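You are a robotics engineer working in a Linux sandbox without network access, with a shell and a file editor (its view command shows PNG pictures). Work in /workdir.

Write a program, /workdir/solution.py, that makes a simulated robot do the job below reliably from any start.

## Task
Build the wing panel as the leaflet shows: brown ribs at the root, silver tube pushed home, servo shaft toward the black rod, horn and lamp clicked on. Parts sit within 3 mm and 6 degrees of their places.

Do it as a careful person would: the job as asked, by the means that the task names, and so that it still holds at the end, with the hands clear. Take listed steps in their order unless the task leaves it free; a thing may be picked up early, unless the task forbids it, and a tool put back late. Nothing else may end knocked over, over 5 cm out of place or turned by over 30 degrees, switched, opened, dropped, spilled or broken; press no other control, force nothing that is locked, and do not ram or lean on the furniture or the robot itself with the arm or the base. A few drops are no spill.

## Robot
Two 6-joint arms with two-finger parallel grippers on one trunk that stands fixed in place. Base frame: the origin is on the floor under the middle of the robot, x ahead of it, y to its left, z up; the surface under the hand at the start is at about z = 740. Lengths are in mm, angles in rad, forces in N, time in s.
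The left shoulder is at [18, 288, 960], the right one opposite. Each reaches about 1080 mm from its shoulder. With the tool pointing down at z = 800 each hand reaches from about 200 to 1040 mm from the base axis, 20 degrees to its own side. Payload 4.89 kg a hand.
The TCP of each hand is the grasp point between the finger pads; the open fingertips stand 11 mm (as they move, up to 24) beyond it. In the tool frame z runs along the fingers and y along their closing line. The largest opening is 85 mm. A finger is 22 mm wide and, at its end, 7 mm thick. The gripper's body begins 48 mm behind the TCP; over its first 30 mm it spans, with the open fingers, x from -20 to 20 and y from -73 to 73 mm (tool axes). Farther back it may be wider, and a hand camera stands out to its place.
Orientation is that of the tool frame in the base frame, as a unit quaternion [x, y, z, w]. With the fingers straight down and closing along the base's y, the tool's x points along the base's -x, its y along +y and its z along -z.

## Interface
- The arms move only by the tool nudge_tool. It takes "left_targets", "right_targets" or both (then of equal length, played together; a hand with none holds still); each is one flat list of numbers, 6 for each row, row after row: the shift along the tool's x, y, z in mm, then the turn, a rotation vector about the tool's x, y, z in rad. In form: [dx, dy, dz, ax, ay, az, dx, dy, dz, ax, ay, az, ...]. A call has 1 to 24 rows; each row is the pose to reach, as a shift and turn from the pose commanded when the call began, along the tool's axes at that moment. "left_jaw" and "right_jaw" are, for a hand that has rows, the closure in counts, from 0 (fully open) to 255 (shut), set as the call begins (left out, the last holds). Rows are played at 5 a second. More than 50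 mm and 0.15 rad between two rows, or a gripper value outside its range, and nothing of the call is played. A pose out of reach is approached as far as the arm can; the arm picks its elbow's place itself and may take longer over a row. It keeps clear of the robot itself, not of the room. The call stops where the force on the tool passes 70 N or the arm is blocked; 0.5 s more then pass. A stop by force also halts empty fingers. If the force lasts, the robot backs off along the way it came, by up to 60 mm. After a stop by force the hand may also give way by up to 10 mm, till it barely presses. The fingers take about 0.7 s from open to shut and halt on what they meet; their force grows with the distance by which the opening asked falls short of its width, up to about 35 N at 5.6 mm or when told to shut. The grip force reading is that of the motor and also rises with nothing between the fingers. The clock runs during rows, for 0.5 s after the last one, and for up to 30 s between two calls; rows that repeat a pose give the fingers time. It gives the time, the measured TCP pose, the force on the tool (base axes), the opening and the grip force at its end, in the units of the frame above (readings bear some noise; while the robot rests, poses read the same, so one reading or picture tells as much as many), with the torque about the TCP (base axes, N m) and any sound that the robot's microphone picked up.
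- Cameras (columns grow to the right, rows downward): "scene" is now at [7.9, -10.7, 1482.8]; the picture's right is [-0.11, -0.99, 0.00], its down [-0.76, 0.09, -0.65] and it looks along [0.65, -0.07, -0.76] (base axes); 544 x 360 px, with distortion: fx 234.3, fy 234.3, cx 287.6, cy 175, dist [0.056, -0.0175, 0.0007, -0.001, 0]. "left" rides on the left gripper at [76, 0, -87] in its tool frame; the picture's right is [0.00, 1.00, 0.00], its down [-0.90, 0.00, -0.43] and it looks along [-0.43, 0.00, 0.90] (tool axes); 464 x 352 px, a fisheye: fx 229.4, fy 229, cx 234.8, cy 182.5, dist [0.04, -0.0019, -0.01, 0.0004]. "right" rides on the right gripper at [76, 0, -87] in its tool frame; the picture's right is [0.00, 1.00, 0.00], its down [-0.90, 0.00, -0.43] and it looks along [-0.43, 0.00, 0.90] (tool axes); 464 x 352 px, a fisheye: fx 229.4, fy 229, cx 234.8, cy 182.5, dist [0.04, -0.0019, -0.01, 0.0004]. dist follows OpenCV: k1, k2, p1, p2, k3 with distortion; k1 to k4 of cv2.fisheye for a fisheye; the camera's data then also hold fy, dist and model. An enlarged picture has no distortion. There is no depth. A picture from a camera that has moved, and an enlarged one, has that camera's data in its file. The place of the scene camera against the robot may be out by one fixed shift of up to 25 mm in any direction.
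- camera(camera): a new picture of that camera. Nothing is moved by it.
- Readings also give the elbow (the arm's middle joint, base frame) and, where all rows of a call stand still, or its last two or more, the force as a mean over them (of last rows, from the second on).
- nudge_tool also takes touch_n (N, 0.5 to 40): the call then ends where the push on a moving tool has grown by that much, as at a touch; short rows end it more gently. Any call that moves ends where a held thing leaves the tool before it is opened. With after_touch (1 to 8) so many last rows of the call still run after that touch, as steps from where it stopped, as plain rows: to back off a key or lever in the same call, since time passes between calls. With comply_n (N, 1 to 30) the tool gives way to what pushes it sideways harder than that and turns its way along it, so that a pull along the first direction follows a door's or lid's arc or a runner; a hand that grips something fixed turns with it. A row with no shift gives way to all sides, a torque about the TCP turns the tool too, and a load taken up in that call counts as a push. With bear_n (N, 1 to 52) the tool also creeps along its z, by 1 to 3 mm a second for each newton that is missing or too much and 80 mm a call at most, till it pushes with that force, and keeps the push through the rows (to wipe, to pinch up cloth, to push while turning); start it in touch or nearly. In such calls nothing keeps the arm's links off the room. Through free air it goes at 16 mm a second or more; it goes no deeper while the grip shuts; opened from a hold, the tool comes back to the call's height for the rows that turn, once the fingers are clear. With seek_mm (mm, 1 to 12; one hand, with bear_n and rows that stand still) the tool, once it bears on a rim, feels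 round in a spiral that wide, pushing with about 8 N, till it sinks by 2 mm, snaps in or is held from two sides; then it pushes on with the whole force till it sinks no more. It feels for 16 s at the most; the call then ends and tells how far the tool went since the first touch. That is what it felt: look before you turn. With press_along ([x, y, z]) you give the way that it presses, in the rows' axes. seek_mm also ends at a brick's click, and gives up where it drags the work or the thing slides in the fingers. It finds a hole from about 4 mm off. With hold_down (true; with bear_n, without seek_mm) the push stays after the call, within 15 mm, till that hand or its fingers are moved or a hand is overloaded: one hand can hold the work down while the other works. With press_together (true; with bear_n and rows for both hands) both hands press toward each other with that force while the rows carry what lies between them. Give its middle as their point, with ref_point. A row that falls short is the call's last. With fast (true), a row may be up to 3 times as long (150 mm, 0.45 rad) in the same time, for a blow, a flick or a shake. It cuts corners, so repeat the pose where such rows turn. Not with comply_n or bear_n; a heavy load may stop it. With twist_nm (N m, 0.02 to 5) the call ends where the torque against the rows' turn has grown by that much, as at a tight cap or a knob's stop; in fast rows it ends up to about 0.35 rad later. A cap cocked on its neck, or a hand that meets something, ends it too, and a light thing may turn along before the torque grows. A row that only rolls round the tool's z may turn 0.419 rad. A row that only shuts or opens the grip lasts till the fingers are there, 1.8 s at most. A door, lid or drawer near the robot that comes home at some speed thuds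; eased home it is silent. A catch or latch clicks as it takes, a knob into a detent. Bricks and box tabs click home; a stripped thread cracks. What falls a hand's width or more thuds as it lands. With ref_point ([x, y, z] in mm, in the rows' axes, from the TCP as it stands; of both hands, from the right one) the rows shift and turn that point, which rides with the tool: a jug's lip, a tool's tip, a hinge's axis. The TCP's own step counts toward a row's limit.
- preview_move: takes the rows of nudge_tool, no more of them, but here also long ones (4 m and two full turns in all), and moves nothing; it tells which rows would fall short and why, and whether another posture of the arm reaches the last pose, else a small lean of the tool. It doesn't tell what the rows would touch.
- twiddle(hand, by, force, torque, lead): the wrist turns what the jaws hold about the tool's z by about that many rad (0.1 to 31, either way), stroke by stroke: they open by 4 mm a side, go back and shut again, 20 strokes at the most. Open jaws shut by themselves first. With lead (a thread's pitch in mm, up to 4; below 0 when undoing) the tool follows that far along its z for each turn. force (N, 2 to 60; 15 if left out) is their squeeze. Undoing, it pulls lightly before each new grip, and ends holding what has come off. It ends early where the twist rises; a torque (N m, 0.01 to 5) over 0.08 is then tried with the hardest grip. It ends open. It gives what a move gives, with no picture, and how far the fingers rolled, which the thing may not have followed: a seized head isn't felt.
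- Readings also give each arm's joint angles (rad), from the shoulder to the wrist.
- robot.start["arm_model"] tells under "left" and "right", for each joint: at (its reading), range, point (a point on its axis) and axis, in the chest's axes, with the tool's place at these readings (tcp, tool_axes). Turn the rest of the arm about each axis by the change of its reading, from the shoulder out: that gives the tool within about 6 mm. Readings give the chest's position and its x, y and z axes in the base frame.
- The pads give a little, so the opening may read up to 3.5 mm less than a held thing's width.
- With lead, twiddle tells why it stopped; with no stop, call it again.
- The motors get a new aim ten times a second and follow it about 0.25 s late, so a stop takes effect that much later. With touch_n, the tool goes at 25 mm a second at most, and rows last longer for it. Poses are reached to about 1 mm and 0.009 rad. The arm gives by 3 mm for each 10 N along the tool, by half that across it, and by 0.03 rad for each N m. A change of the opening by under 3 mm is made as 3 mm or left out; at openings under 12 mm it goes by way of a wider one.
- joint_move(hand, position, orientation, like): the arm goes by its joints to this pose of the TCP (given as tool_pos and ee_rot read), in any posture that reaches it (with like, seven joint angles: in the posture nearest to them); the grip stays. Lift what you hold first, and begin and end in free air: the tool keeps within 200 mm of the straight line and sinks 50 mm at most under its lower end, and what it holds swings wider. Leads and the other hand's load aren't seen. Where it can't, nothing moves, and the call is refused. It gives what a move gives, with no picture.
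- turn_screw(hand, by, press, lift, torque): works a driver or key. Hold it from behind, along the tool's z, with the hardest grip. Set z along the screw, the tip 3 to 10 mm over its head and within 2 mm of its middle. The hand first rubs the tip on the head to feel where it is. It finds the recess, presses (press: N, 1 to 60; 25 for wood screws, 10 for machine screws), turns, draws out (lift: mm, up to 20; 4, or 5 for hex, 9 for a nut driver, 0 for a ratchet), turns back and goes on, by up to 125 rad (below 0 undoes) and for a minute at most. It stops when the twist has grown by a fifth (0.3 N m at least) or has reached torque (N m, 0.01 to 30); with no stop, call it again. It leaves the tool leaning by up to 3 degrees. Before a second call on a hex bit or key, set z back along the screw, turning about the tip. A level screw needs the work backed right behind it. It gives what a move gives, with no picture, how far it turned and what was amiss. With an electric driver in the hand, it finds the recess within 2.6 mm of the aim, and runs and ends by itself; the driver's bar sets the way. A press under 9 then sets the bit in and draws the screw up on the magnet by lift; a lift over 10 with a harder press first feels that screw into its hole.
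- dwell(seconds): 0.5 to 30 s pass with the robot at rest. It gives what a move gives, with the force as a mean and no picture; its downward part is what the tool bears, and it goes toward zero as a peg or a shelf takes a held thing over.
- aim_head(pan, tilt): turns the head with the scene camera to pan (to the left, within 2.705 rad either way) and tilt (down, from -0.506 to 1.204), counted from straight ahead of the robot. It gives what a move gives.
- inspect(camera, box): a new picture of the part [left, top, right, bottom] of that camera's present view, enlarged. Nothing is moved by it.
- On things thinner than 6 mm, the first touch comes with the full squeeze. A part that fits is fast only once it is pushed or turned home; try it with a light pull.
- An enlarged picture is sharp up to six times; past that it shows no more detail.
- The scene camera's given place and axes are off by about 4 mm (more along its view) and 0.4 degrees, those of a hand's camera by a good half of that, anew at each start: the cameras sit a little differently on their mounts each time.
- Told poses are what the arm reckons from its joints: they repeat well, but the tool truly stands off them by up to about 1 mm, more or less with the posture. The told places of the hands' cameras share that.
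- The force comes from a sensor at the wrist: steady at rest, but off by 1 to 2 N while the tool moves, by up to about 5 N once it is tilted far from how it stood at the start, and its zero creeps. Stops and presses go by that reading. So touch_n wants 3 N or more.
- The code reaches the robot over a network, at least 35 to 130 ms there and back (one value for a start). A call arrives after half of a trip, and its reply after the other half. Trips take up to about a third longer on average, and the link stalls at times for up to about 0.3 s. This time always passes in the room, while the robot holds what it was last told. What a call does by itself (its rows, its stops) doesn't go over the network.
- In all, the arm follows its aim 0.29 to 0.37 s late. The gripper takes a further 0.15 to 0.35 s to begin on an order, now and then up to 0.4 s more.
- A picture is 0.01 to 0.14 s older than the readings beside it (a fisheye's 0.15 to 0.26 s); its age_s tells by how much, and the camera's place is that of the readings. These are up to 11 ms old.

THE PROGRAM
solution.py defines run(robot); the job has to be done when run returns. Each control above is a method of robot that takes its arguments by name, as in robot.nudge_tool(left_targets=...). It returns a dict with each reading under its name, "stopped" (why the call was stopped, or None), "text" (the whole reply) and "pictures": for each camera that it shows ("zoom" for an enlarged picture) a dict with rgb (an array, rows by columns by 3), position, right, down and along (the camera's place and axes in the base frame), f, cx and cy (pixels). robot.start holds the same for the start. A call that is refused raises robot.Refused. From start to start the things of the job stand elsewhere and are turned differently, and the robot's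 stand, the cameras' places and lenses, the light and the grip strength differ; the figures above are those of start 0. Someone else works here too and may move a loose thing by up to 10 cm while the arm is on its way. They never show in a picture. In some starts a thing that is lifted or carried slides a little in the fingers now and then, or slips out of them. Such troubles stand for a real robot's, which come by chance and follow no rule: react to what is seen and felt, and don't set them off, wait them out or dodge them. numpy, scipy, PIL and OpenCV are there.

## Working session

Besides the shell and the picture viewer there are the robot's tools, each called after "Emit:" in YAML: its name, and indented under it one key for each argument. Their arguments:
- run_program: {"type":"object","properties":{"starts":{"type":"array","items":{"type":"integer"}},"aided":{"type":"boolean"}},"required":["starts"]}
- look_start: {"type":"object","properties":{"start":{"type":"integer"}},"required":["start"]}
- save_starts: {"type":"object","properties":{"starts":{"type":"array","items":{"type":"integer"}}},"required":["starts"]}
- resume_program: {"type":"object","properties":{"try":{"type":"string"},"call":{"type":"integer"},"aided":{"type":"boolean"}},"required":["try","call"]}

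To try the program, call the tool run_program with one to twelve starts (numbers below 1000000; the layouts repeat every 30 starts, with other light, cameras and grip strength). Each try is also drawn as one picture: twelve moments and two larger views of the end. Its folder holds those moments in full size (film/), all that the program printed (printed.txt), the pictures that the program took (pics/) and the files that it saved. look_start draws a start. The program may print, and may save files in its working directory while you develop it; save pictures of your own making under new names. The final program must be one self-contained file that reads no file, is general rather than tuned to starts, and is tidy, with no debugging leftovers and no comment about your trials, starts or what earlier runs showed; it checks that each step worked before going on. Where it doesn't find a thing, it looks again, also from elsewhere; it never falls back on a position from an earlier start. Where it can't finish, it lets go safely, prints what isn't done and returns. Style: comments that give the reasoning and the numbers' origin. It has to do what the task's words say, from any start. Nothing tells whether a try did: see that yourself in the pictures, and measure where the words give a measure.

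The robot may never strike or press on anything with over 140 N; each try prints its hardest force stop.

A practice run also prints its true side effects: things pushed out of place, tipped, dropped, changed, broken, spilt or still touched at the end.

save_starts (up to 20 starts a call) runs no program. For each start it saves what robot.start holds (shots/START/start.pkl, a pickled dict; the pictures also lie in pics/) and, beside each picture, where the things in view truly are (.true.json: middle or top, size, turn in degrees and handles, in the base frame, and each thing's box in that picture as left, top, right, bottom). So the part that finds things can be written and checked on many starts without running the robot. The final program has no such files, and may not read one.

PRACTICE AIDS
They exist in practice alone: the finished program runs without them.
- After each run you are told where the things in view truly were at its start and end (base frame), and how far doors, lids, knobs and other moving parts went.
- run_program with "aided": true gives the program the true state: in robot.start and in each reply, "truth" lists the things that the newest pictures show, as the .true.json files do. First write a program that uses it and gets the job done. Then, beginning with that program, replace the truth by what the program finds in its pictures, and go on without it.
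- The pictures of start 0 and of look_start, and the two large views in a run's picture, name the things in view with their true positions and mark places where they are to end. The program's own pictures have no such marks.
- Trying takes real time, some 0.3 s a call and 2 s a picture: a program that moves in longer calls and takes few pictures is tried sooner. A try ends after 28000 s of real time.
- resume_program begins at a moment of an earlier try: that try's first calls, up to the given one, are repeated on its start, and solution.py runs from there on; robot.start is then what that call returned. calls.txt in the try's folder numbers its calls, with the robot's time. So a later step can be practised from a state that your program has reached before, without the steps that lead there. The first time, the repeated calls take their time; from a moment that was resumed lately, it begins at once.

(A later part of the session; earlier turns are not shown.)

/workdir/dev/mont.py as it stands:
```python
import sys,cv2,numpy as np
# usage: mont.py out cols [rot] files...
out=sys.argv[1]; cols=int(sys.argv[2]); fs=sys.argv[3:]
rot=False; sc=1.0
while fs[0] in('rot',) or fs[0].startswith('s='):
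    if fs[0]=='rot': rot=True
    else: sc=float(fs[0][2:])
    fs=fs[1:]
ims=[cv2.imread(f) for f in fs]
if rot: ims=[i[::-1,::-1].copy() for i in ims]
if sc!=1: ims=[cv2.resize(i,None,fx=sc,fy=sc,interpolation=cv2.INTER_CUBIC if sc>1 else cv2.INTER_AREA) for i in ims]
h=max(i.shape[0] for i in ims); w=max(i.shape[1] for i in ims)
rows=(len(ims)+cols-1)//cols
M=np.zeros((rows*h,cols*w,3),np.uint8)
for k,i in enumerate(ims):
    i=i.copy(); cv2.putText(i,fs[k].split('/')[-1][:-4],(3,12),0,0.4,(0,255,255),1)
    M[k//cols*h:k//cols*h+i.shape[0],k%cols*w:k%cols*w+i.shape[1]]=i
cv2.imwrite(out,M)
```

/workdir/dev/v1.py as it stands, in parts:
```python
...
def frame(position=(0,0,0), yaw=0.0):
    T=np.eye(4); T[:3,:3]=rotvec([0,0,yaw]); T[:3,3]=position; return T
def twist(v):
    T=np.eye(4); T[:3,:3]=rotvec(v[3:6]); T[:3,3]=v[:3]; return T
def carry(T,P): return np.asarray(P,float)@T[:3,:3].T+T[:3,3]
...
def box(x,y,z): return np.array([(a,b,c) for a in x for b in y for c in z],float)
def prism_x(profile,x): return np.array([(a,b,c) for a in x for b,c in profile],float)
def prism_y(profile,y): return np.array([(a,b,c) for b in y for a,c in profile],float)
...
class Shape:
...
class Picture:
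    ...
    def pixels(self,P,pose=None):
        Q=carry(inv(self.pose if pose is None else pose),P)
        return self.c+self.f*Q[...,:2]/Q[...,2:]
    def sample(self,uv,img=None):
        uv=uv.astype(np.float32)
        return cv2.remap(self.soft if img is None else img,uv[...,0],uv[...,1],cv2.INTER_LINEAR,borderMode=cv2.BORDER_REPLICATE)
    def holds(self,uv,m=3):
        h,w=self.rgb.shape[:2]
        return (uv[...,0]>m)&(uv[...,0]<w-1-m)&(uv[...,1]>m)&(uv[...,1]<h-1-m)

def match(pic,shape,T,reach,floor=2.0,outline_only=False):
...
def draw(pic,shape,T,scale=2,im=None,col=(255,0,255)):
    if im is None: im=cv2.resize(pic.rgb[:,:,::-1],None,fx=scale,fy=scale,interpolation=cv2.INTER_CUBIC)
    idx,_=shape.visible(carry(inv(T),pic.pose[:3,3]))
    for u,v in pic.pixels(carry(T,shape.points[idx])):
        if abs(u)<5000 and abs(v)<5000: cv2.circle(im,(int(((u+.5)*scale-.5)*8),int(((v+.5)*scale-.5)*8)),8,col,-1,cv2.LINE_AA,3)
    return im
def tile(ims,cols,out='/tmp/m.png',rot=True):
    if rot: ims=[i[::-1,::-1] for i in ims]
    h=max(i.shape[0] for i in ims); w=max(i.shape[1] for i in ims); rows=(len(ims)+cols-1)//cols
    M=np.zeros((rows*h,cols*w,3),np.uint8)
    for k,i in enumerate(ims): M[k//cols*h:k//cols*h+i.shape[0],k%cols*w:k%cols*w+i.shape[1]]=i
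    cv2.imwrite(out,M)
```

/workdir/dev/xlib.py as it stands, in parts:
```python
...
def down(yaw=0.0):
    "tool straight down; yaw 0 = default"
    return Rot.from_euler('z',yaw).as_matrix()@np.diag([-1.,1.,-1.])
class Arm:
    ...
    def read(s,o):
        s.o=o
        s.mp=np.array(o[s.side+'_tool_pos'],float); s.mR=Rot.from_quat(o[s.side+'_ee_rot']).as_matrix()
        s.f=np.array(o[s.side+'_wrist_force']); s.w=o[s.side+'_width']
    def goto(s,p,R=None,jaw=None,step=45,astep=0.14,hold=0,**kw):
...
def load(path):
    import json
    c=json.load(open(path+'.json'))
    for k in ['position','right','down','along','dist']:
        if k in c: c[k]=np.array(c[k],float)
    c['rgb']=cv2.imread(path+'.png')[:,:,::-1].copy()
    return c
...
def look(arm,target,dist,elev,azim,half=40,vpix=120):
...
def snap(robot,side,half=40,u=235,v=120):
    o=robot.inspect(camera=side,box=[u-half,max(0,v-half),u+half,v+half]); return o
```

View /tmp/o7.png

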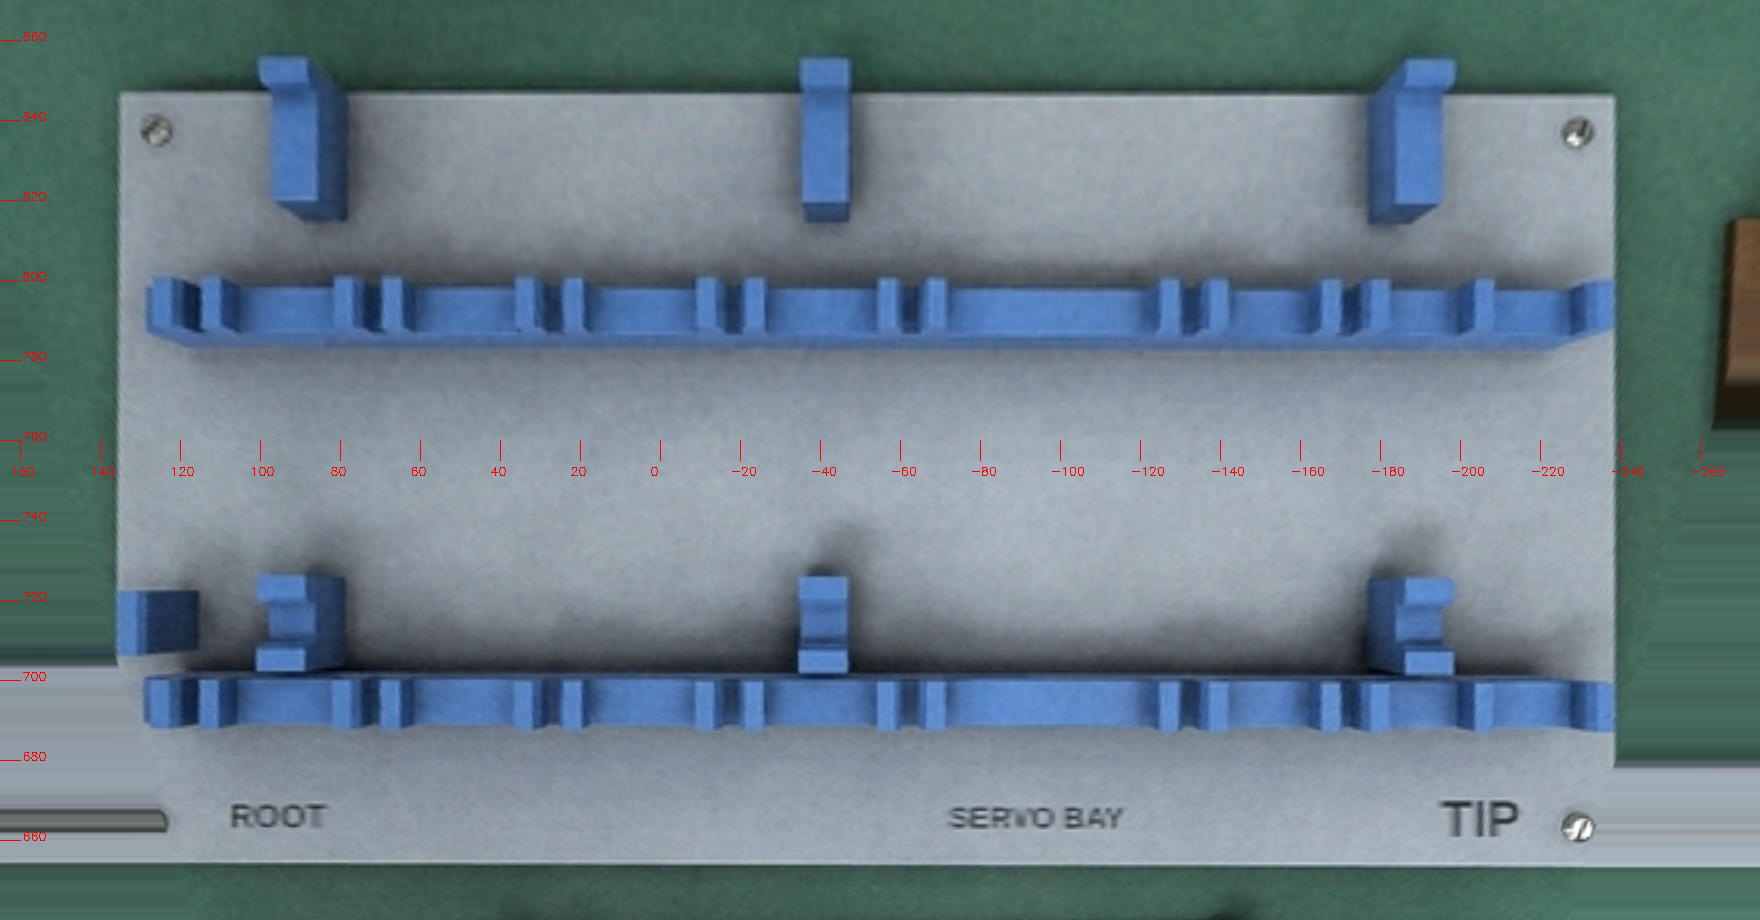

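```bash
cd /workdir; cat > dev/parfit.py <<'E'
import sys; sys.path.insert(0,'/workdir/dev')
from xlib import load
from v1 import *
np.set_printoptions(precision=2,suppress=True,linewidth=160)
def parfit(make,par,free,pics,groups,eyes,reaches=(12,8,5,3,2,2),free_eye=True,spacing=2.0,posefn=None,verbose=True):
    """make(par)->solids; pose from par x,y,z,yaw; eyes: dict group->6vec"""
    posefn=posefn or (lambda q,g: frame([q['x'],q['y'],q['z']],q['yaw']))
    gs=sorted(eyes) if free_eye else []
    for reach in reaches:
        sh=Shape(make(par),spacing); src=np.array(sh.src); si,ii,jj=src[:,:3].T.astype(int); tt=src[:,3:]
        offs=np.r_[0,np.cumsum([len(s) for s in sh.solids])]
        M=[]
        for p,g in zip(pics,groups):
            p.pose=p.told@twist(eyes[g]); M.append(match(p,sh,posefn(par,g),reach))
        def res(v):
            q=dict(par); q.update(zip(free,v[:len(free)])); e=dict(eyes)
            for k,g in enumerate(gs): e[g]=v[len(free)+6*k:len(free)+6*k+6]
            V=np.vstack(make(q)); P=V[offs[si]+ii]*(1-tt)+V[offs[si]+jj]*tt
            return np.concatenate([((p.pixels(carry(posefn(q,g),P[m[0]]),p.told@twist(e[g]))-m[1])*m[2]).sum(1) for p,g,m in zip(pics,groups,M)])
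        v=np.r_[[par[k] for k in free],*[eyes[g] for g in gs]]
        for it in range(4):
            r=res(v); J=np.array([(res(v+1e-5*e)-r)/1e-5 for e in np.eye(len(v))]).T
            w=1/(1+(r/(0.25*reach))**2)
            H=J.T@(J*w[:,None])+np.eye(len(v))*0.05
            v=v-np.linalg.solve(H,J.T@(w*r))
        par.update(zip(free,v[:len(free)]))
        for k,g in enumerate(gs): eyes[g]=v[len(free)+6*k:len(free)+6*k+6]
    if verbose:
        print('n',len(r),'med',np.median(abs(r)).round(2),'per pic',[np.median(abs(x)).round(2) if len(x) else 0 for x in np.split(r,np.cumsum([len(m[0]) for m in M])[:-1])])
        print({k:round(float(par[k]),4 if 'yaw' in k else 2) for k in free})
        for g in gs: print(g,eyes[g][:3],np.degrees(eyes[g][3:]),list(eyes[g].round(5)))
    for p,g in zip(pics,groups): p.pose=p.told@twist(eyes[g])
    return Shape(make(par),spacing)
def PP(r,*ns,s=0): return [Picture(load(f'/workdir/runs/{r:03d}_start{s}/pics/{n:03d}_zoom')) for n in ns]
E
cat > /tmp/jig.py <<'E'
import sys; sys.path.insert(0,'dev')
from parfit import *
def make(q):
    S=[]
    def post(c,g,w,z0,z1,ch,cz,sg): return [(c+sg*g,z0),(c+sg*w,z0),(c+sg*w,z1),(c+sg*(g+ch),z1),(c+sg*g,z1-cz)]
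    for cx in (q['cf'],q['cr']):
        x=(cx-q['cw'],cx+q['cw'])
        S.append(box(x,(q['c0'],q['c1']),(q['zp'],q['zb'])))
        for y in [0]+[q[f's{i}'] for i in range(1,7)]:
            for sg in(1,-1): S.append(prism_x(post(y,q['g'],q['w'],q['zb'],q['zt'],q['ch'],q['cz'],sg),x))
        for sg in(1,-1): S.append(prism_x(post(q['ty'],q['tg'],q['tw'],q['zb'],q['zt'],q['ch'],q['cz'],sg),x))
    for y in (q['d0'],q['d1'],q['d2']):
        yy=(y-q['dw'],y+q['dw'])
        S.append(box((-q['sw'],q['sw']),yy,(q['zp'],q['zb'])))
        for sg in(1,-1): S.append(prism_y(post(0,q['sg'],q['sw'],q['zb'],q['sz'],q['sch'],q['scz'],sg),yy))
        S.append(box((q['r0'],q['r1']),yy,(q['zp'],q['rzb'])))
        S.append(prism_y(post(0,q['r2'],q['r1'],q['rzb'],q['rz'],q['sch'],q['scz'],1),yy))
    S.append(prism_x(post(0,q['e0'],q['e1'],q['zp'],q['ez'],q['sch'],q['scz'],1),(-q['ew'],q['ew'])))
    S.append(box((q['p0'],q['p1']),(q['p2'],q['p3']),(740,q['zp'])))
    return S
par=dict(x=717,y=116.3,z=0,yaw=0,cf=-20,cr=80,cw=6,c0=-356,c1=16,zp=748,zb=766,zt=776,g=2.5,w=8.5,ch=1.5,cz=3,
 s1=-45,s2=-90,s3=-135,s4=-180,s5=-250,s6=-290,ty=-338,tg=11.5,tw=17.5,d0=-22.5,d1=-157.5,d2=-308,dw=6,sw=12.3,sg=5.3,sz=773,sch=1.5,scz=3,
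 r0=108,r1=141,rzb=766,r2=134,rz=773,e0=12,e1=18,ez=774,ew=8,p0=-67.5,p1=142.5,p2=-375,p3=35)
Lp=PP(7,21,23,25,28,30,33,37,40,42,45,47,49,54,56)+PP(6,7,9,12,14,16,19); Rp=PP(7,85,88,90,93)+PP(6,32)
eyes={'L':np.zeros(6),'R':np.zeros(6)}
par.update(xR=0,yR=0,zR=0,yawR=0)
pf=lambda q,g: frame([q['x'],q['y'],q['z']],q['yaw']) if g=='L' else frame([q['x']+q['xR'],q['y']+q['yR'],q['z']+q['zR']],q['yaw']+q['yawR'])
G=['L']*len(Lp)+['R']*len(Rp)
parfit(make,par,['x','y','z','yaw','xR','yR','zR','yawR'],Lp+Rp,G,eyes,reaches=(14,10,6,4),posefn=pf)
sh=parfit(make,par,[k for k in par if k!='zp'],Lp+Rp,G,eyes,reaches=(6,4,3,2),posefn=pf)
tile([draw(p,sh,pf(par,'L'),1.3) for p in [Lp[0],Lp[6],Lp[7],Lp[13],Lp[14],Lp[19]]],3)
E
time python3 /tmp/jig.py
```

```text
n 21199 med 0.86 per pic [np.float64(0.57), np.float64(0.66), np.float64(0.56), np.float64(0.58), np.float64(0.55), np.float64(0.58), np.float64(1.11), np.float64(1.15), np.float64(0.99), np.float64(1.03), np.float64(1.43), np.float64(1.1), np.float64(1.31), np.float64(1.65), np.float64(1.13), np.float64(0.91), np.float64(0.84), np.float64(1.46), np.float64(1.18), np.float64(0.8), np.float64(0.84), np.float64(1.34), np.float64(1.05), np.float64(1.16), np.float64(0.84)]
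{'x': 718.81, 'y': 115.6, 'z': 3.37, 'yaw': 0.0008, 'xR': 1.22, 'yR': -0.31, 'zR': 6.26, 'yawR': -0.0049}
L [-0.26  3.05  1.51] [-0.05  0.01 -0.21] [np.float64(-0.26492), np.float64(3.04701), np.float64(1.50851), np.float64(-0.0009), np.float64(0.00021), np.float64(-0.00369)]
R [ 0.18 10.16 -5.3 ] [ 1.55 -0.25  0.25] [np.float64(0.18361), np.float64(10.16462), np.float64(-5.29931), np.float64(0.02698), np.float64(-0.00444), np.float64(0.00435)]
n 19685 med 0.36 per pic [np.float64(0.31), np.float64(0.25), np.float64(0.38), np.float64(0.34), np.float64(0.24), np.float64(0.35), np.float64(0.52), np.float64(0.38), np.float64(0.46), np.float64(0.85), np.float64(0.41), np.float64(0.57), np.float64(0.39), np.float64(0.63), np.float64(1.5), np.float64(0.19), np.float64(0.59), np.float64(0.8), np.float64(0.38), np.float64(0.42), np.float64(0.31), np.float64(0.28), np.float64(0.23), np.float64(0.18), np.float64(0.32)]
{'x': 718.82, 'y': 115.63, 'z': 2.78, 'yaw': 0.0006, 'cf': -20.1, 'cr': 79.93, 'cw': 5.9, 'c0': -353.92, 'c1': 15.84, 'zb': 766.88, 'zt': 776.23, 'g': 2.31, 'w': 8.39, 'ch': 1.48, 'cz': 2.46, 's1': -45.05, 's2': -90.03, 's3': -135.0, 's4': -179.95, 's5': -249.96, 's6': -289.93, 'ty': -336.84, 'tg': 11.37, 'tw': 17.28, 'd0': -22.01, 'd1': -157.96, 'd2': -309.88, 'dw': 5.96, 'sw': 11.99, 'sg': 5.25, 'sz': 772.78, 'sch': 1.21, 'scz': 2.88, 'r0': 108.12, 'r1': 141.88, 'rzb': 766.87, 'r2': 133.98, 'rz': 773.22, 'e0': 11.93, 'e1': 18.02, 'ez': 774.16, 'ew': 8.03, 'p0': -65.92, 'p1': 144.0, 'p2': -371.89, 'p3': 34.86, 'xR': 1.83, 'yR': -0.98, 'zR': 1.87, 'yawR': -0.0065}
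L [-0.36  3.05  1.83] [-0.01  0.04 -0.19] [np.float64(-0.35943), np.float64(3.04532), np.float64(1.82874), np.float64(-0.00023), np.float64(0.00067), np.float64(-0.00331)]
R [-0.47  2.5  -1.34] [-0.   -0.16  0.37] [np.float64(-0.47155), np.float64(2.49828), np.float64(-1.33965), np.float64(-5e-05), np.float64(-0.00271), np.float64(0.00644)]
real	0m7.644s
user	0m10.235s
sys	0m0.144s
```

View /tmp/m.png

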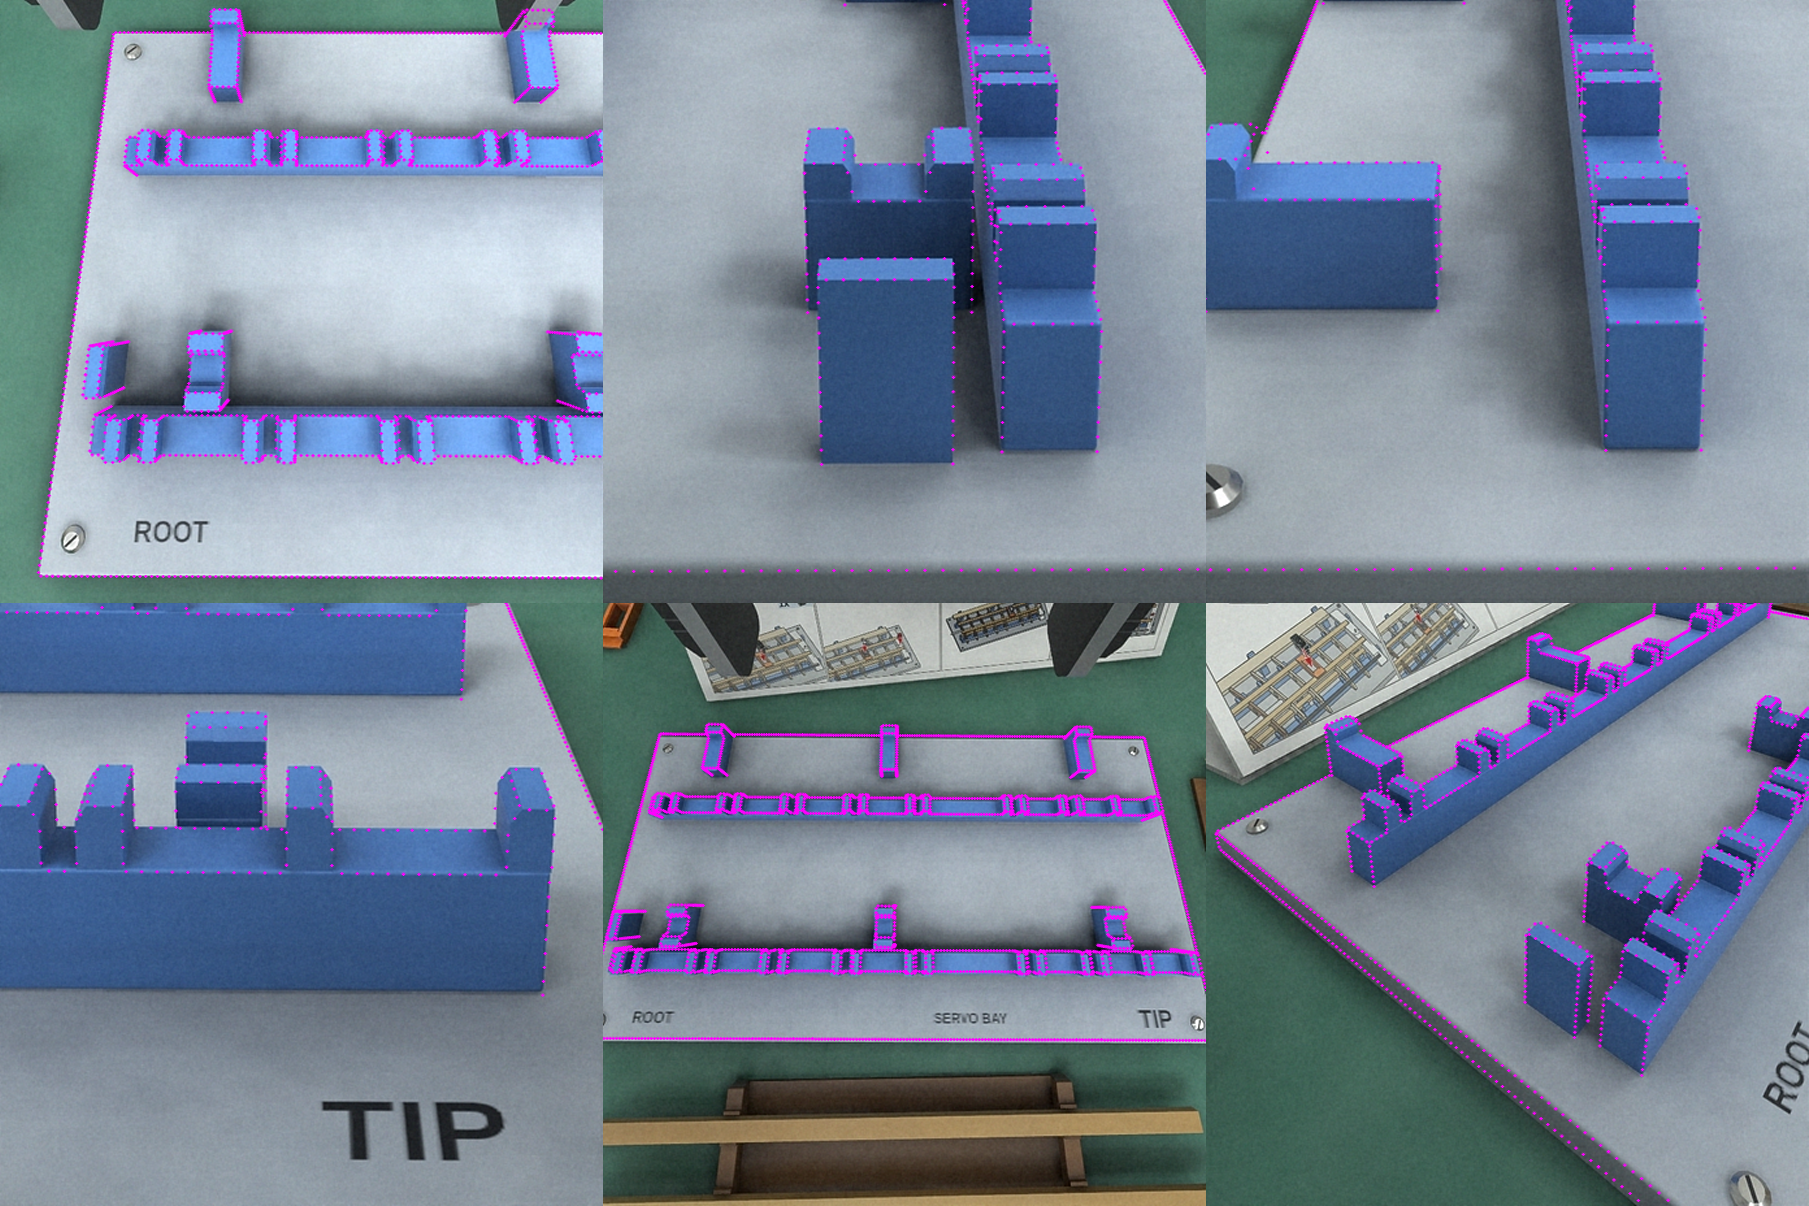

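```bash
cd /workdir; cat dev/xlib.py > solution.py; cat >> solution.py <<'E'
def run(robot):
    L=Arm(robot,'left'); Rr=Arm(robot,'right')
    def v(arm,t,d,el,az,half=40):
        p,R=look(arm,t,d,el,az)
        o=arm.goto(p,R,hold=2); 
        o=snap(robot,arm.side,half)
    def rep(a,tag): print(tag,a.p.round(1),a.mp,a.o[a.side+'_ee_rot'],a.f,a.w,a.o[a.side+'_gripper_force'],a.o['stopped'],a.o['clock'])
    L.goto([760,50,830],down(),jaw=255); rep(L,'above')
    for d in ([0.5,0,0],[0.5,0,0],[-0.5,0,0],[0,0.5,0],[0,-0.5,0],[0,0,-0.5],[0,0,0.5]):
        L.goto(L.p+d); rep(L,'small')
    L.goto([760,50,785]); rep(L,'near')
    o=L.goto([760,50,765],step=2,touch_n=4); rep(L,'touch plate'); print(o['text'])
    o=robot.dwell(seconds=1); L.read(o); rep(L,'dwell')
    L.goto(L.p+[0,0,40]); rep(L,'up')
    L.goto([720,200,820]); L.goto([720,200,775]); rep(L,'near')
    o=L.goto([720,200,755],step=1,touch_n=3); rep(L,'touch table')
    L.goto(L.p+[0,0,10],jaw=160,hold=3);
    o=L.goto([720,200,755],step=1,touch_n=3); rep(L,'touch table')
    L.goto([600,200,950],jaw=0)
    Rr.goto([760,-200,830],down(),jaw=255); Rr.goto([760,-200,785]); rep(Rr,'near')
    o=Rr.goto([760,-200,765],step=1,touch_n=3); rep(Rr,'touch plate')
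    Rr.goto([760,-200,850])
    for c,yaw,jaw,z in (([752,-486],-3,210,785),([763,-306],-3,210,785),([756,-569],14,140,780)):
        R=down(np.radians(yaw))
        Rr.goto(c+[850],R,jaw=jaw); Rr.goto(c+[z],step=20); rep(Rr,'at')
        Rr.goto(Rr.p,jaw=255,hold=4); rep(Rr,'shut')
        Rr.goto(c+[850],step=20); rep(Rr,'lift')
        robot.camera(camera='right')
        robot.inspect(camera='right',box=[115,0,355,240])
        Rr.goto([600,-100,900],down()); rep(Rr,'show')
        v(L,[600,-100,872],240,10,90,90)
        robot.inspect(camera='left',box=[150,80,240,170])
        robot.inspect(camera='left',box=[230,80,320,170])
        v(L,[600,-100,872],240,-15,90,90)
        Rr.goto(c+[850],R); Rr.goto(c+[z+0.5],step=10,touch_n=6); rep(Rr,'back')
        Rr.goto(Rr.p,jaw=jaw,hold=3); Rr.goto(c+[850])
E
```

```text
(no output)
```

Emit:
run_program:
  starts: [0]
  aided: true

```text
start 0: the program ran to its end; ended at 108 s after 73 calls; force stops 0; side effects: none; picture: runs/008_start0/film.png
truly, at the start (base frame, mm): spruce spar middle [545.0, -56.0, 757.0], turned -89.0 degrees; spruce spar middle [579.0, -56.0, 757.0], turned -89.0 degrees; spruce spar middle [613.0, -55.0, 757.0], turned -89.0 degrees; plywood rib middle [756.0, -426.0, 759.0], turned -93.0 degrees; plywood rib middle [761.0, -336.0, 759.0], turned -93.0 degrees; plywood rib middle [752.0, -486.0, 759.0], turned -93.0 degrees; balsa rib middle [763.0, -306.0, 759.0], turned -93.0 degrees; balsa rib middle [758.0, -396.0, 759.0], turned -93.0 degrees; balsa rib middle [754.0, -456.0, 759.0], turned -93.0 degrees; balsa rib middle [759.0, -366.0, 759.0], turned -93.0 degrees; white wing tip middle [756.0, -569.0, 757.0], turned -76.0 degrees; carbon rod middle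 [676.0, 358.0, 757.0], turned -3.0 degrees; aluminium joiner tube middle [675.0, 322.0, 758.0], turned -3.0 degrees; trailing edge strip middle [678.0, 401.0, 756.0], turned -3.0 degrees; servo mount middle [988.0, 221.0, 747.0], turned 86.0 degrees; aileron servo middle [784.0, 216.0, 757.0], turned 16.0 degrees
truly, at the end (base frame, mm): spruce spar middle [545.0, -56.0, 757.0], turned -89.0 degrees; spruce spar middle [579.0, -56.0, 757.0], turned -89.0 degrees; spruce spar middle [613.0, -55.0, 757.0], turned -89.0 degrees; plywood rib middle [756.0, -424.0, 759.0], turned -93.0 degrees; plywood rib middle [761.0, -335.0, 759.0], turned -93.0 degrees; plywood rib middle [753.0, -484.0, 759.0], turned -93.0 degrees; balsa rib middle [762.0, -305.0, 759.0], turned -93.0 degrees; balsa rib middle [758.0, -394.0, 759.0], turned -93.0 degrees; balsa rib middle [754.0, -454.0, 759.0], turned -93.0 degrees; balsa rib middle [759.0, -364.0, 759.0], turned -93.0 degrees; white wing tip middle [755.0, -568.0, 757.0], turned -77.0 degrees; carbon rod middle [676.0, 358.0, 757.0], turned -3.0 degrees; aluminium joiner tube middle [675.0, 322.0, 758.0], turned -3.0 degrees; trailing edge strip middle [678.0, 401.0, 756.0], turned -3.0 degrees; servo mount middle [988.0, 221.0, 747.0], turned 86.0 degrees; aileron servo middle [784.0, 216.0, 757.0], turned 16.0 degrees
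ne, as far along as the tool got
touch table [720.1 200.1 763.5] [720.1 200.1 763.5] [0.0, 1.0, 0.0, 0.002] [-0.2  0.3  1.2] 32.0 0.2 stopped in row 14 (left hand): the force on the tool changed by as much as was asked; the commanded pose now lies on the row's line, as far along as the tool got 26.3
near [ 760. -200.  785.] [ 759.9 -200.2  785. ] [0.0, 1.0, -0.001, -0.001] [ 0.1 -0.1  0.3] 0.0 28.4 None 32.1
stopped stopped in row 11 (right hand): the force on the tool changed by as much as was asked; the commanded pose now lies on the row's line, as far along as the tool got
touch plate [ 760.2 -200.5  776.3] [ 760.2 -200.5  776.3] [0.0, 1.0, -0.001, 0.0] [ 0.2 -0.1  1. ] 0.0 28.1 stopped in row 11 (right hand): the force on the tool changed by as much as was asked; the commanded pose now lies on the row's line, as far along as the tool got 34.9
at [ 752. -486.  785.] [ 751.8 -485.4  783.5] [0.027, 1.0, 0.002, 0.001] [ 0.  -0.1  0.9] 14.8 0.0 None 40.4
shut [ 752. -486.  785.] [ 751.8 -485.4  783.5] [0.027, 1.0, 0.002, 0.002] [-0.1 -0.5  0.7] 4.0 31.5 None 42.4
lift [ 752. -486.  850.] [ 751.7 -485.3  848.6] [0.026, 1.0, 0.002, -0.002] [ 0.3 -0.2  0. ] 4.0 31.6 None 43.9
show [ 600. -100.  900.] [599.1 -99.6 899.5] [-0.001, 1.0, 0.0, 0.0] [-0.1 -0.5  0.1] 4.0 31.3 None 46.8
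back [ 752.  -486.   785.5] [ 752.2 -485.8  784.3] [0.026, 1.0, 0.002, 0.0] [0.1 0.  0.9] 4.0 31.7 None 58.8
at [ 763. -306.  785.] [ 762.8 -304.9  784.6] [0.026, 1.0, 0.002, 0.0] [0.4 0.  0. ] 14.8 0.0 None 66.5
shut [ 763. -306.  785.] [ 762.8 -304.9  784.6] [0.026, 1.0, 0.002, 0.0] [ 0.2 -0.4  0.3] 4.0 30.8 None 68.6
lift [ 763. -306.  850.] [ 762.6 -306.   849.2] [0.026, 1.0, 0.002, -0.001] [ 0.2  0.3 -0.1] 4.0 31.4 None 70.0
show [ 600. -100.  900.] [599.5 -99.  899.7] [0.0, 1.0, 0.002, -0.001] [ 0.4  0.  -0.1] 4.0 30.6 None 72.0
back [ 763.  -306.   785.5] [ 762.5 -305.5  784.9] [0.026, 1.0, 0.0, 0.0] [0.  0.1 0.1] 4.0 30.8 None 81.4
at [ 756. -569.  780.] [ 755.8 -568.9  779.3] [-0.121, 0.993, 0.0, 0.0] [0.2 0.1 0.4] 38.8 0.0 None 87.8
shut [ 756. -569.  780.] [ 755.9 -568.   779.4] [-0.121, 0.993, 0.0, 0.0] [ 0.4 -0.2  0.5] 20.8 34.2 None 90.0
lift [ 756. -569.  850.] [ 755.6 -568.6  848.6] [-0.121, 0.993, 0.0, 0.0] [-0.3 -0.2  0. ] 20.8 34.9 None 91.5
show [ 600. -100.  900.] [599.4 -99.3 899. ] [0.0, 1.0, -0.001, -0.002] [-0.1 -0.2 -0.1] 20.8 35.0 None 94.7
back [ 756.  -569.   780.5] [ 756.1 -568.9  779.4] [-0.122, 0.993, 0.002, -0.001] [-0.5  0.2  0.4] 20.8 35.2 None 105.5
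```

```bash
cd /workdir; R=$(ls -d runs/* | tail -1); cat $R/printed.txt | cut -c1-200; ls $R/pics | grep png | tr '\n' ' '; python3 dev/mont.py /tmp/m.png 4 rot $(ls $R/pics/*.png | tail -n +4 | grep zoom)
```

```text
above [760.  50. 830.] [760.1  49.  830.5] [0.0, 1.0, 0.001, 0.001] [-0.2  0.   0.2] 0.0 25.9 None 2.3
small [760.5  50.  830. ] [760.2  49.4 830.3] [0.0, 1.0, 0.0, 0.002] [0.2 0.1 0.5] 0.0 26.1 None 3.1
small [761.  50. 830.] [761.1  49.5 830.3] [0.0, 1.0, 0.0, 0.002] [-0.1  0.3  0.3] 0.0 26.8 None 4.0
small [760.5  50.  830. ] [761.1  49.4 830.4] [0.0, 1.0, 0.0, 0.002] [-0.1 -0.2  0.4] 0.0 26.1 None 4.8
small [760.5  50.5 830. ] [760.3  50.4 830.7] [0.0, 1.0, 0.0, 0.002] [ 0.  -0.1  0.2] 0.0 26.2 None 5.7
small [760.5  50.  830. ] [760.1  49.4 830.6] [0.0, 1.0, 0.0, 0.002] [ 0.1 -0.4  0.3] 0.0 26.3 None 6.5
small [760.5  50.  829.5] [760.2  49.4 829.6] [0.0, 1.0, 0.0, 0.002] [-0.1 -0.1  1. ] 0.0 25.9 None 7.4
small [760.5  50.  830. ] [760.1  49.2 830.6] [0.0, 1.0, 0.0, 0.002] [ 0.  -0.2  0.7] 0.0 25.7 None 8.2
near [760.  50. 785.] [760.3  49.4 785.1] [0.0, 1.0, 0.0, 0.002] [-0.2  0.   0.4] 0.0 26.5 None 9.3
stopped stopped in row 7 (left hand): the force on the tool changed by as much as was asked; the commanded pose now lies on the row's line, as far along as the tool got
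touch plate [760.5  49.2 776.1] [760.5  49.2 776.1] [0.0, 1.0, 0.0, 0.002] [-0.1 -0.1  1.4] 0.0 26.2 stopped in row 7 (left hand): the force on the tool changed by as much as was asked; the commanded 
clock: 11.3
left_tool_pos: [760.5, 49.2, 776.1]
left_ee_rot: [0.0, 1.0, 0.0, 0.002]
left_wrist_force: [-0.1, -0.1, 1.4]
left_moment: [0.05, 0.02, 0.01]
left_width: 0.0
left_gripper_force: 26.2
left_joint angles: [0.318, 0.932, 0.0, 1.162, 2.096, 1.573, 0.318]
left_elbow: [382.0, 307.1, 1214.2]
right_tool_pos: [490.4, -391.8, 998.1]
right_ee_rot: [0.0, 1.0, 0.0, 0.001]
right_wrist_force: [0.4, 0.0, 0.2]
right_moment: [0.0, 0.07, 0.0]
right_width: 85.2
right_gripper_force: 0.1
right_joint angles: [-0.25, -0.131, 0.0, 2.072, 1.941, 1.571, -0.251]
right_elbow: [8.1, -398.9, 1381.0]
left joints allow a turn about the tool's z of: [3.316, -2.618]
chest position: [-0.1, 0.2, 959.9]
chest axes: [[1.0, 0.0, 0.0], [0.0, 1.0, 0.0], [0.0, 0.0, 1.0]]
head pan, tilt: [-0.113, 0.864]
stopped in row 7 (left hand): the force on the tool changed by as much as was asked; the commanded pose now lies on the row's line, as far along as the tool got
dwell [760.5  49.2 776.1] [760.5  49.2 776.2] [0.0, 1.0, 0.0, 0.002] [-0.2  0.   0.6] 0.0 26.6 None 12.9
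up [760.5  49.2 816.1] [760.4  49.3 815.7] [0.0, 1.0, 0.0, 0.002] [ 0.  -0.2 -0.2] 0.0 26.3 None 13.8
near [720. 200. 775.] [719.6 200.  775. ] [0.0, 1.0, 0.0, 0.002] [0.2 0.1 0.8] 0.0 26.1 None 18.0
stopped stopped in row 15 (left hand): the force on the tool changed by as much as was asked; the commanded pose now lies on the row's line, as far along as the tool got
touch table [719.8 200.  764. ] [719.8 200.  764. ] [0.0, 1.0, 0.0, 0.002] [-0.2  0.4  1.2] 0.0 26.2 stopped in row 15 (left hand): the force on the tool changed by as much as was asked; the commanded
stopped stopped in row 14 (left hand): the force on the tool changed by as much as was asked; the commanded pose now lies on the row's line, as far along as the tool got
touch table [720.1 200.1 763.5] [720.1 200.1 763.5] [0.0, 1.0, 0.0, 0.002] [-0.2  0.3  1.2] 32.0 0.2 stopped in row 14 (left hand): the force on the tool changed by as much as was asked; the commanded
near [ 760. -200.  785.] [ 759.9 -200.2  785. ] [0.0, 1.0, -0.001, -0.001] [ 0.1 -0.1  0.3] 0.0 28.4 None 32.1
stopped stopped in row 11 (right hand): the force on the tool changed by as much as was asked; the commanded pose now lies on the row's line, as far along as the tool got
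touch plate [ 760.2 -200.5  776.3] [ 760.2 -200.5  776.3] [0.0, 1.0, -0.001, 0.0] [ 0.2 -0.1  1. ] 0.0 28.1 stopped in row 11 (right hand): the force on the tool changed by as much as was asked; the c
at [ 752. -486.  785.] [ 751.8 -485.4  783.5] [0.027, 1.0, 0.002, 0.001] [ 0.  -0.1  0.9] 14.8 0.0 None 40.4
shut [ 752. -486.  785.] [ 751.8 -485.4  783.5] [0.027, 1.0, 0.002, 0.002] [-0.1 -0.5  0.7] 4.0 31.5 None 42.4
lift [ 752. -486.  850.] [ 751.7 -485.3  848.6] [0.026, 1.0, 0.002, -0.002] [ 0.3 -0.2  0. ] 4.0 31.6 None 43.9
show [ 600. -100.  900.] [599.1 -99.6 899.5] [-0.001, 1.0, 0.0, 0.0] [-0.1 -0.5  0.1] 4.0 31.3 None 46.8
back [ 752.  -486.   785.5] [ 752.2 -485.8  784.3] [0.026, 1.0, 0.002, 0.0] [0.1 0.  0.9] 4.0 31.7 None 58.8
at [ 763. -306.  785.] [ 762.8 -304.9  784.6] [0.026, 1.0, 0.002, 0.0] [0.4 0.  0. ] 14.8 0.0 None 66.5
shut [ 763. -306.  785.] [ 762.8 -304.9  784.6] [0.026, 1.0, 0.002, 0.0] [ 0.2 -0.4  0.3] 4.0 30.8 None 68.6
lift [ 763. -306.  850.] [ 762.6 -306.   849.2] [0.026, 1.0, 0.002, -0.001] [ 0.2  0.3 -0.1] 4.0 31.4 None 70.0
show [ 600. -100.  900.] [599.5 -99.  899.7] [0.0, 1.0, 0.002, -0.001] [ 0.4  0.  -0.1] 4.0 30.6 None 72.0
back [ 763.  -306.   785.5] [ 762.5 -305.5  784.9] [0.026, 1.0, 0.0, 0.0] [0.  0.1 0.1] 4.0 30.8 None 81.4
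at [ 756. -569.  780.] [ 755.8 -568.9  779.3] [-0.121, 0.993, 0.0, 0.0] [0.2 0.1 0.4] 38.8 0.0 None 87.8
shut [ 756. -569.  780.] [ 755.9 -568.   779.4] [-0.121, 0.993, 0.0, 0.0] [ 0.4 -0.2  0.5] 20.8 34.2 None 90.0
lift [ 756. -569.  850.] [ 755.6 -568.6  848.6] [-0.121, 0.993, 0.0, 0.0] [-0.3 -0.2  0. ] 20.8 34.9 None 91.5
show [ 600. -100.  900.] [599.4 -99.3 899. ] [0.0, 1.0, -0.001, -0.002] [-0.1 -0.2 -0.1] 20.8 35.0 None 94.7
back [ 756.  -569.   780.5] [ 756.1 -568.9  779.4] [-0.122, 0.993, 0.002, -0.001] [-0.5  0.2  0.4] 20.8 35.2 None 105.5
000_left.png 000_right.png 000_scene.png 034_right.png 035_zoom.png 039_zoom.png 040_zoom.png 041_zoom.png 043_zoom.png 055_right.png 056_zoom.png 059_zoom.png 060_zoom.png 061_zoom.png 064_zoom.png 075_right.png 076_zoom.png 080_zoom.png 081_zoom.png 082_zoom.png 084_zoom.png 
```

View /tmp/m.png

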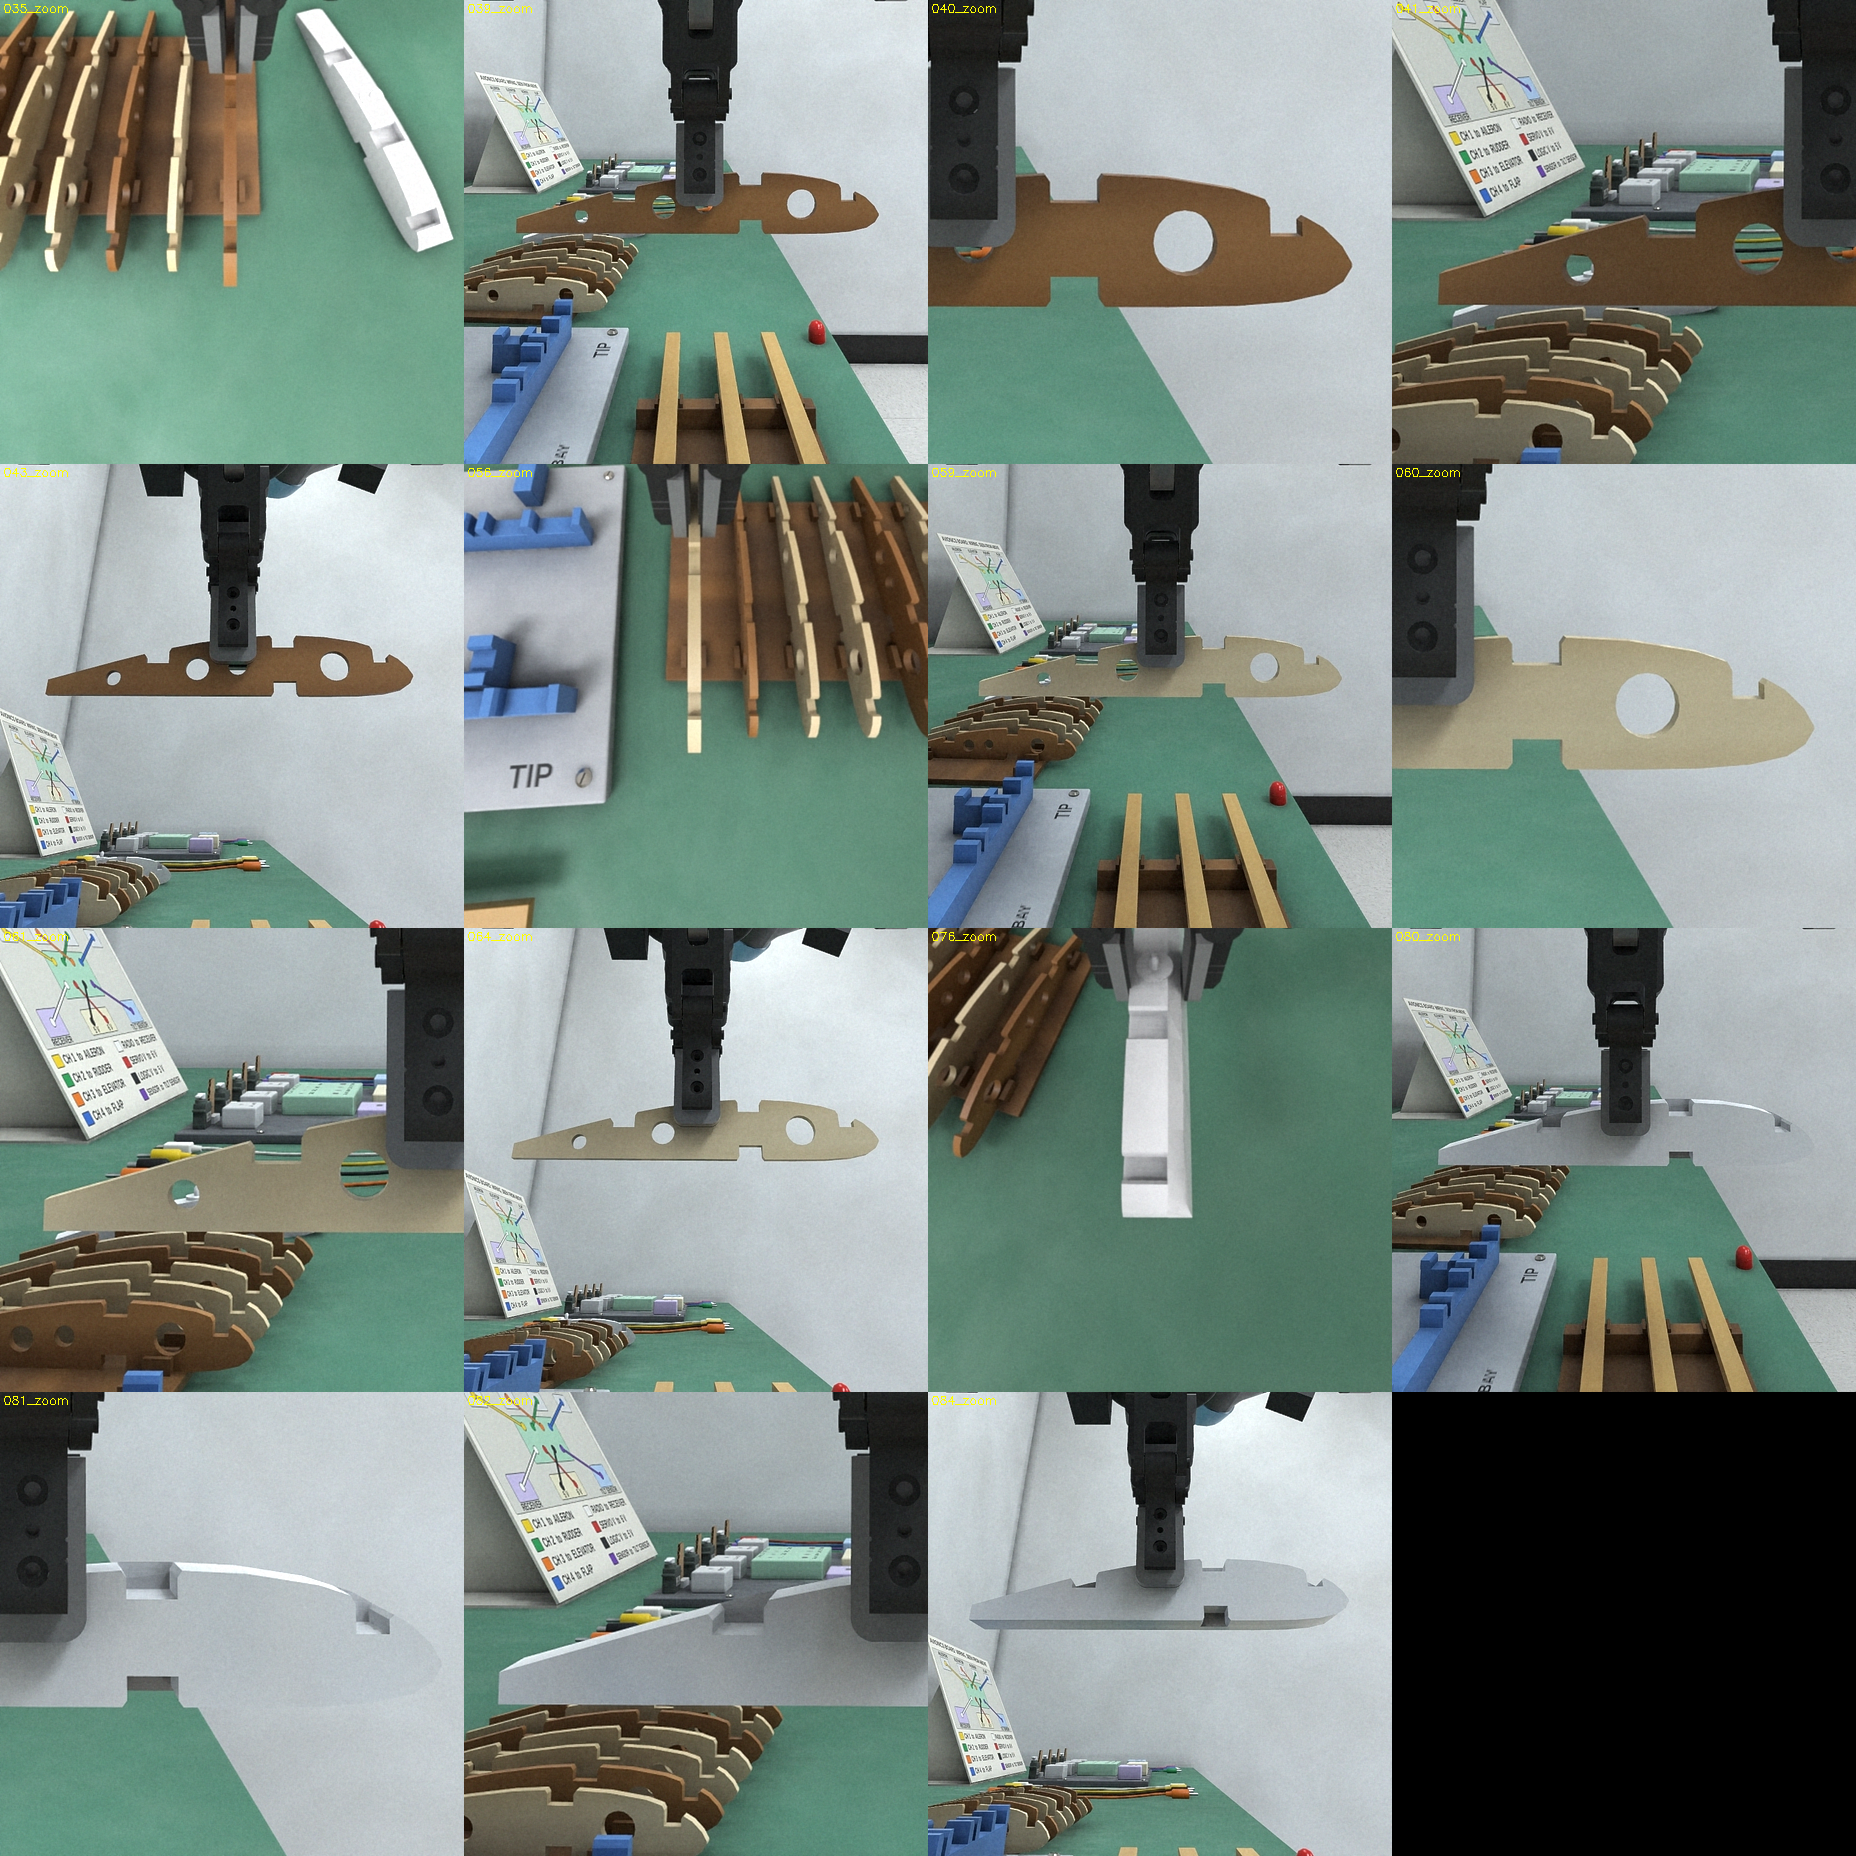

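```bash
cd /workdir; cat > /tmp/t.py <<'E'
import sys; sys.path.insert(0,'dev')
from parfit import *
EL=np.array([-0.359,3.045,1.829,-0.00023,0.00067,-0.00331])
def ortho(ns,y,x0,x1,z0,z1,s=9):
    xs=np.arange(x0,x1,1/s); zs=np.arange(z1,z0,-1/s); X,Z=np.meshgrid(xs,zs); im=np.zeros(X.shape+(3,),np.uint8)
    for p in PP(8,*ns):
        p.pose=p.told@twist(EL); uv=p.pixels(np.dstack([X,X*0+y,Z])); m=p.holds(uv); im[m]=p.sample(uv,p.rgb)[m][:,::-1]
    for x in range(x0,x1,5): cv2.line(im,((x-x0)*s,0),((x-x0)*s,im.shape[0] if x%10==0 else 8),(0,0,255) if x%10 else (0,0,200),1); x%10 or cv2.putText(im,str(x),((x-x0)*s+2,20),0,0.4,(0,0,255))
    for z in range(z0,z1,5): cv2.line(im,(0,(z1-z)*s),(im.shape[1] if z%10==0 else 8,(z1-z)*s),(0,0,200),1); cv2.putText(im,str(z),(10,(z1-z)*s-2),0,0.4,(0,0,255))
    return im
cv2.imwrite('/tmp/m.png',np.vstack([ortho([39,40,41],-97.6,505,695,850,900),ortho([43],-97.6,505,695,850,900),ortho([80,81,82],-88.6,505,695,850,900)]))
E
python3 /tmp/t.py
```

```text
(no output)
```

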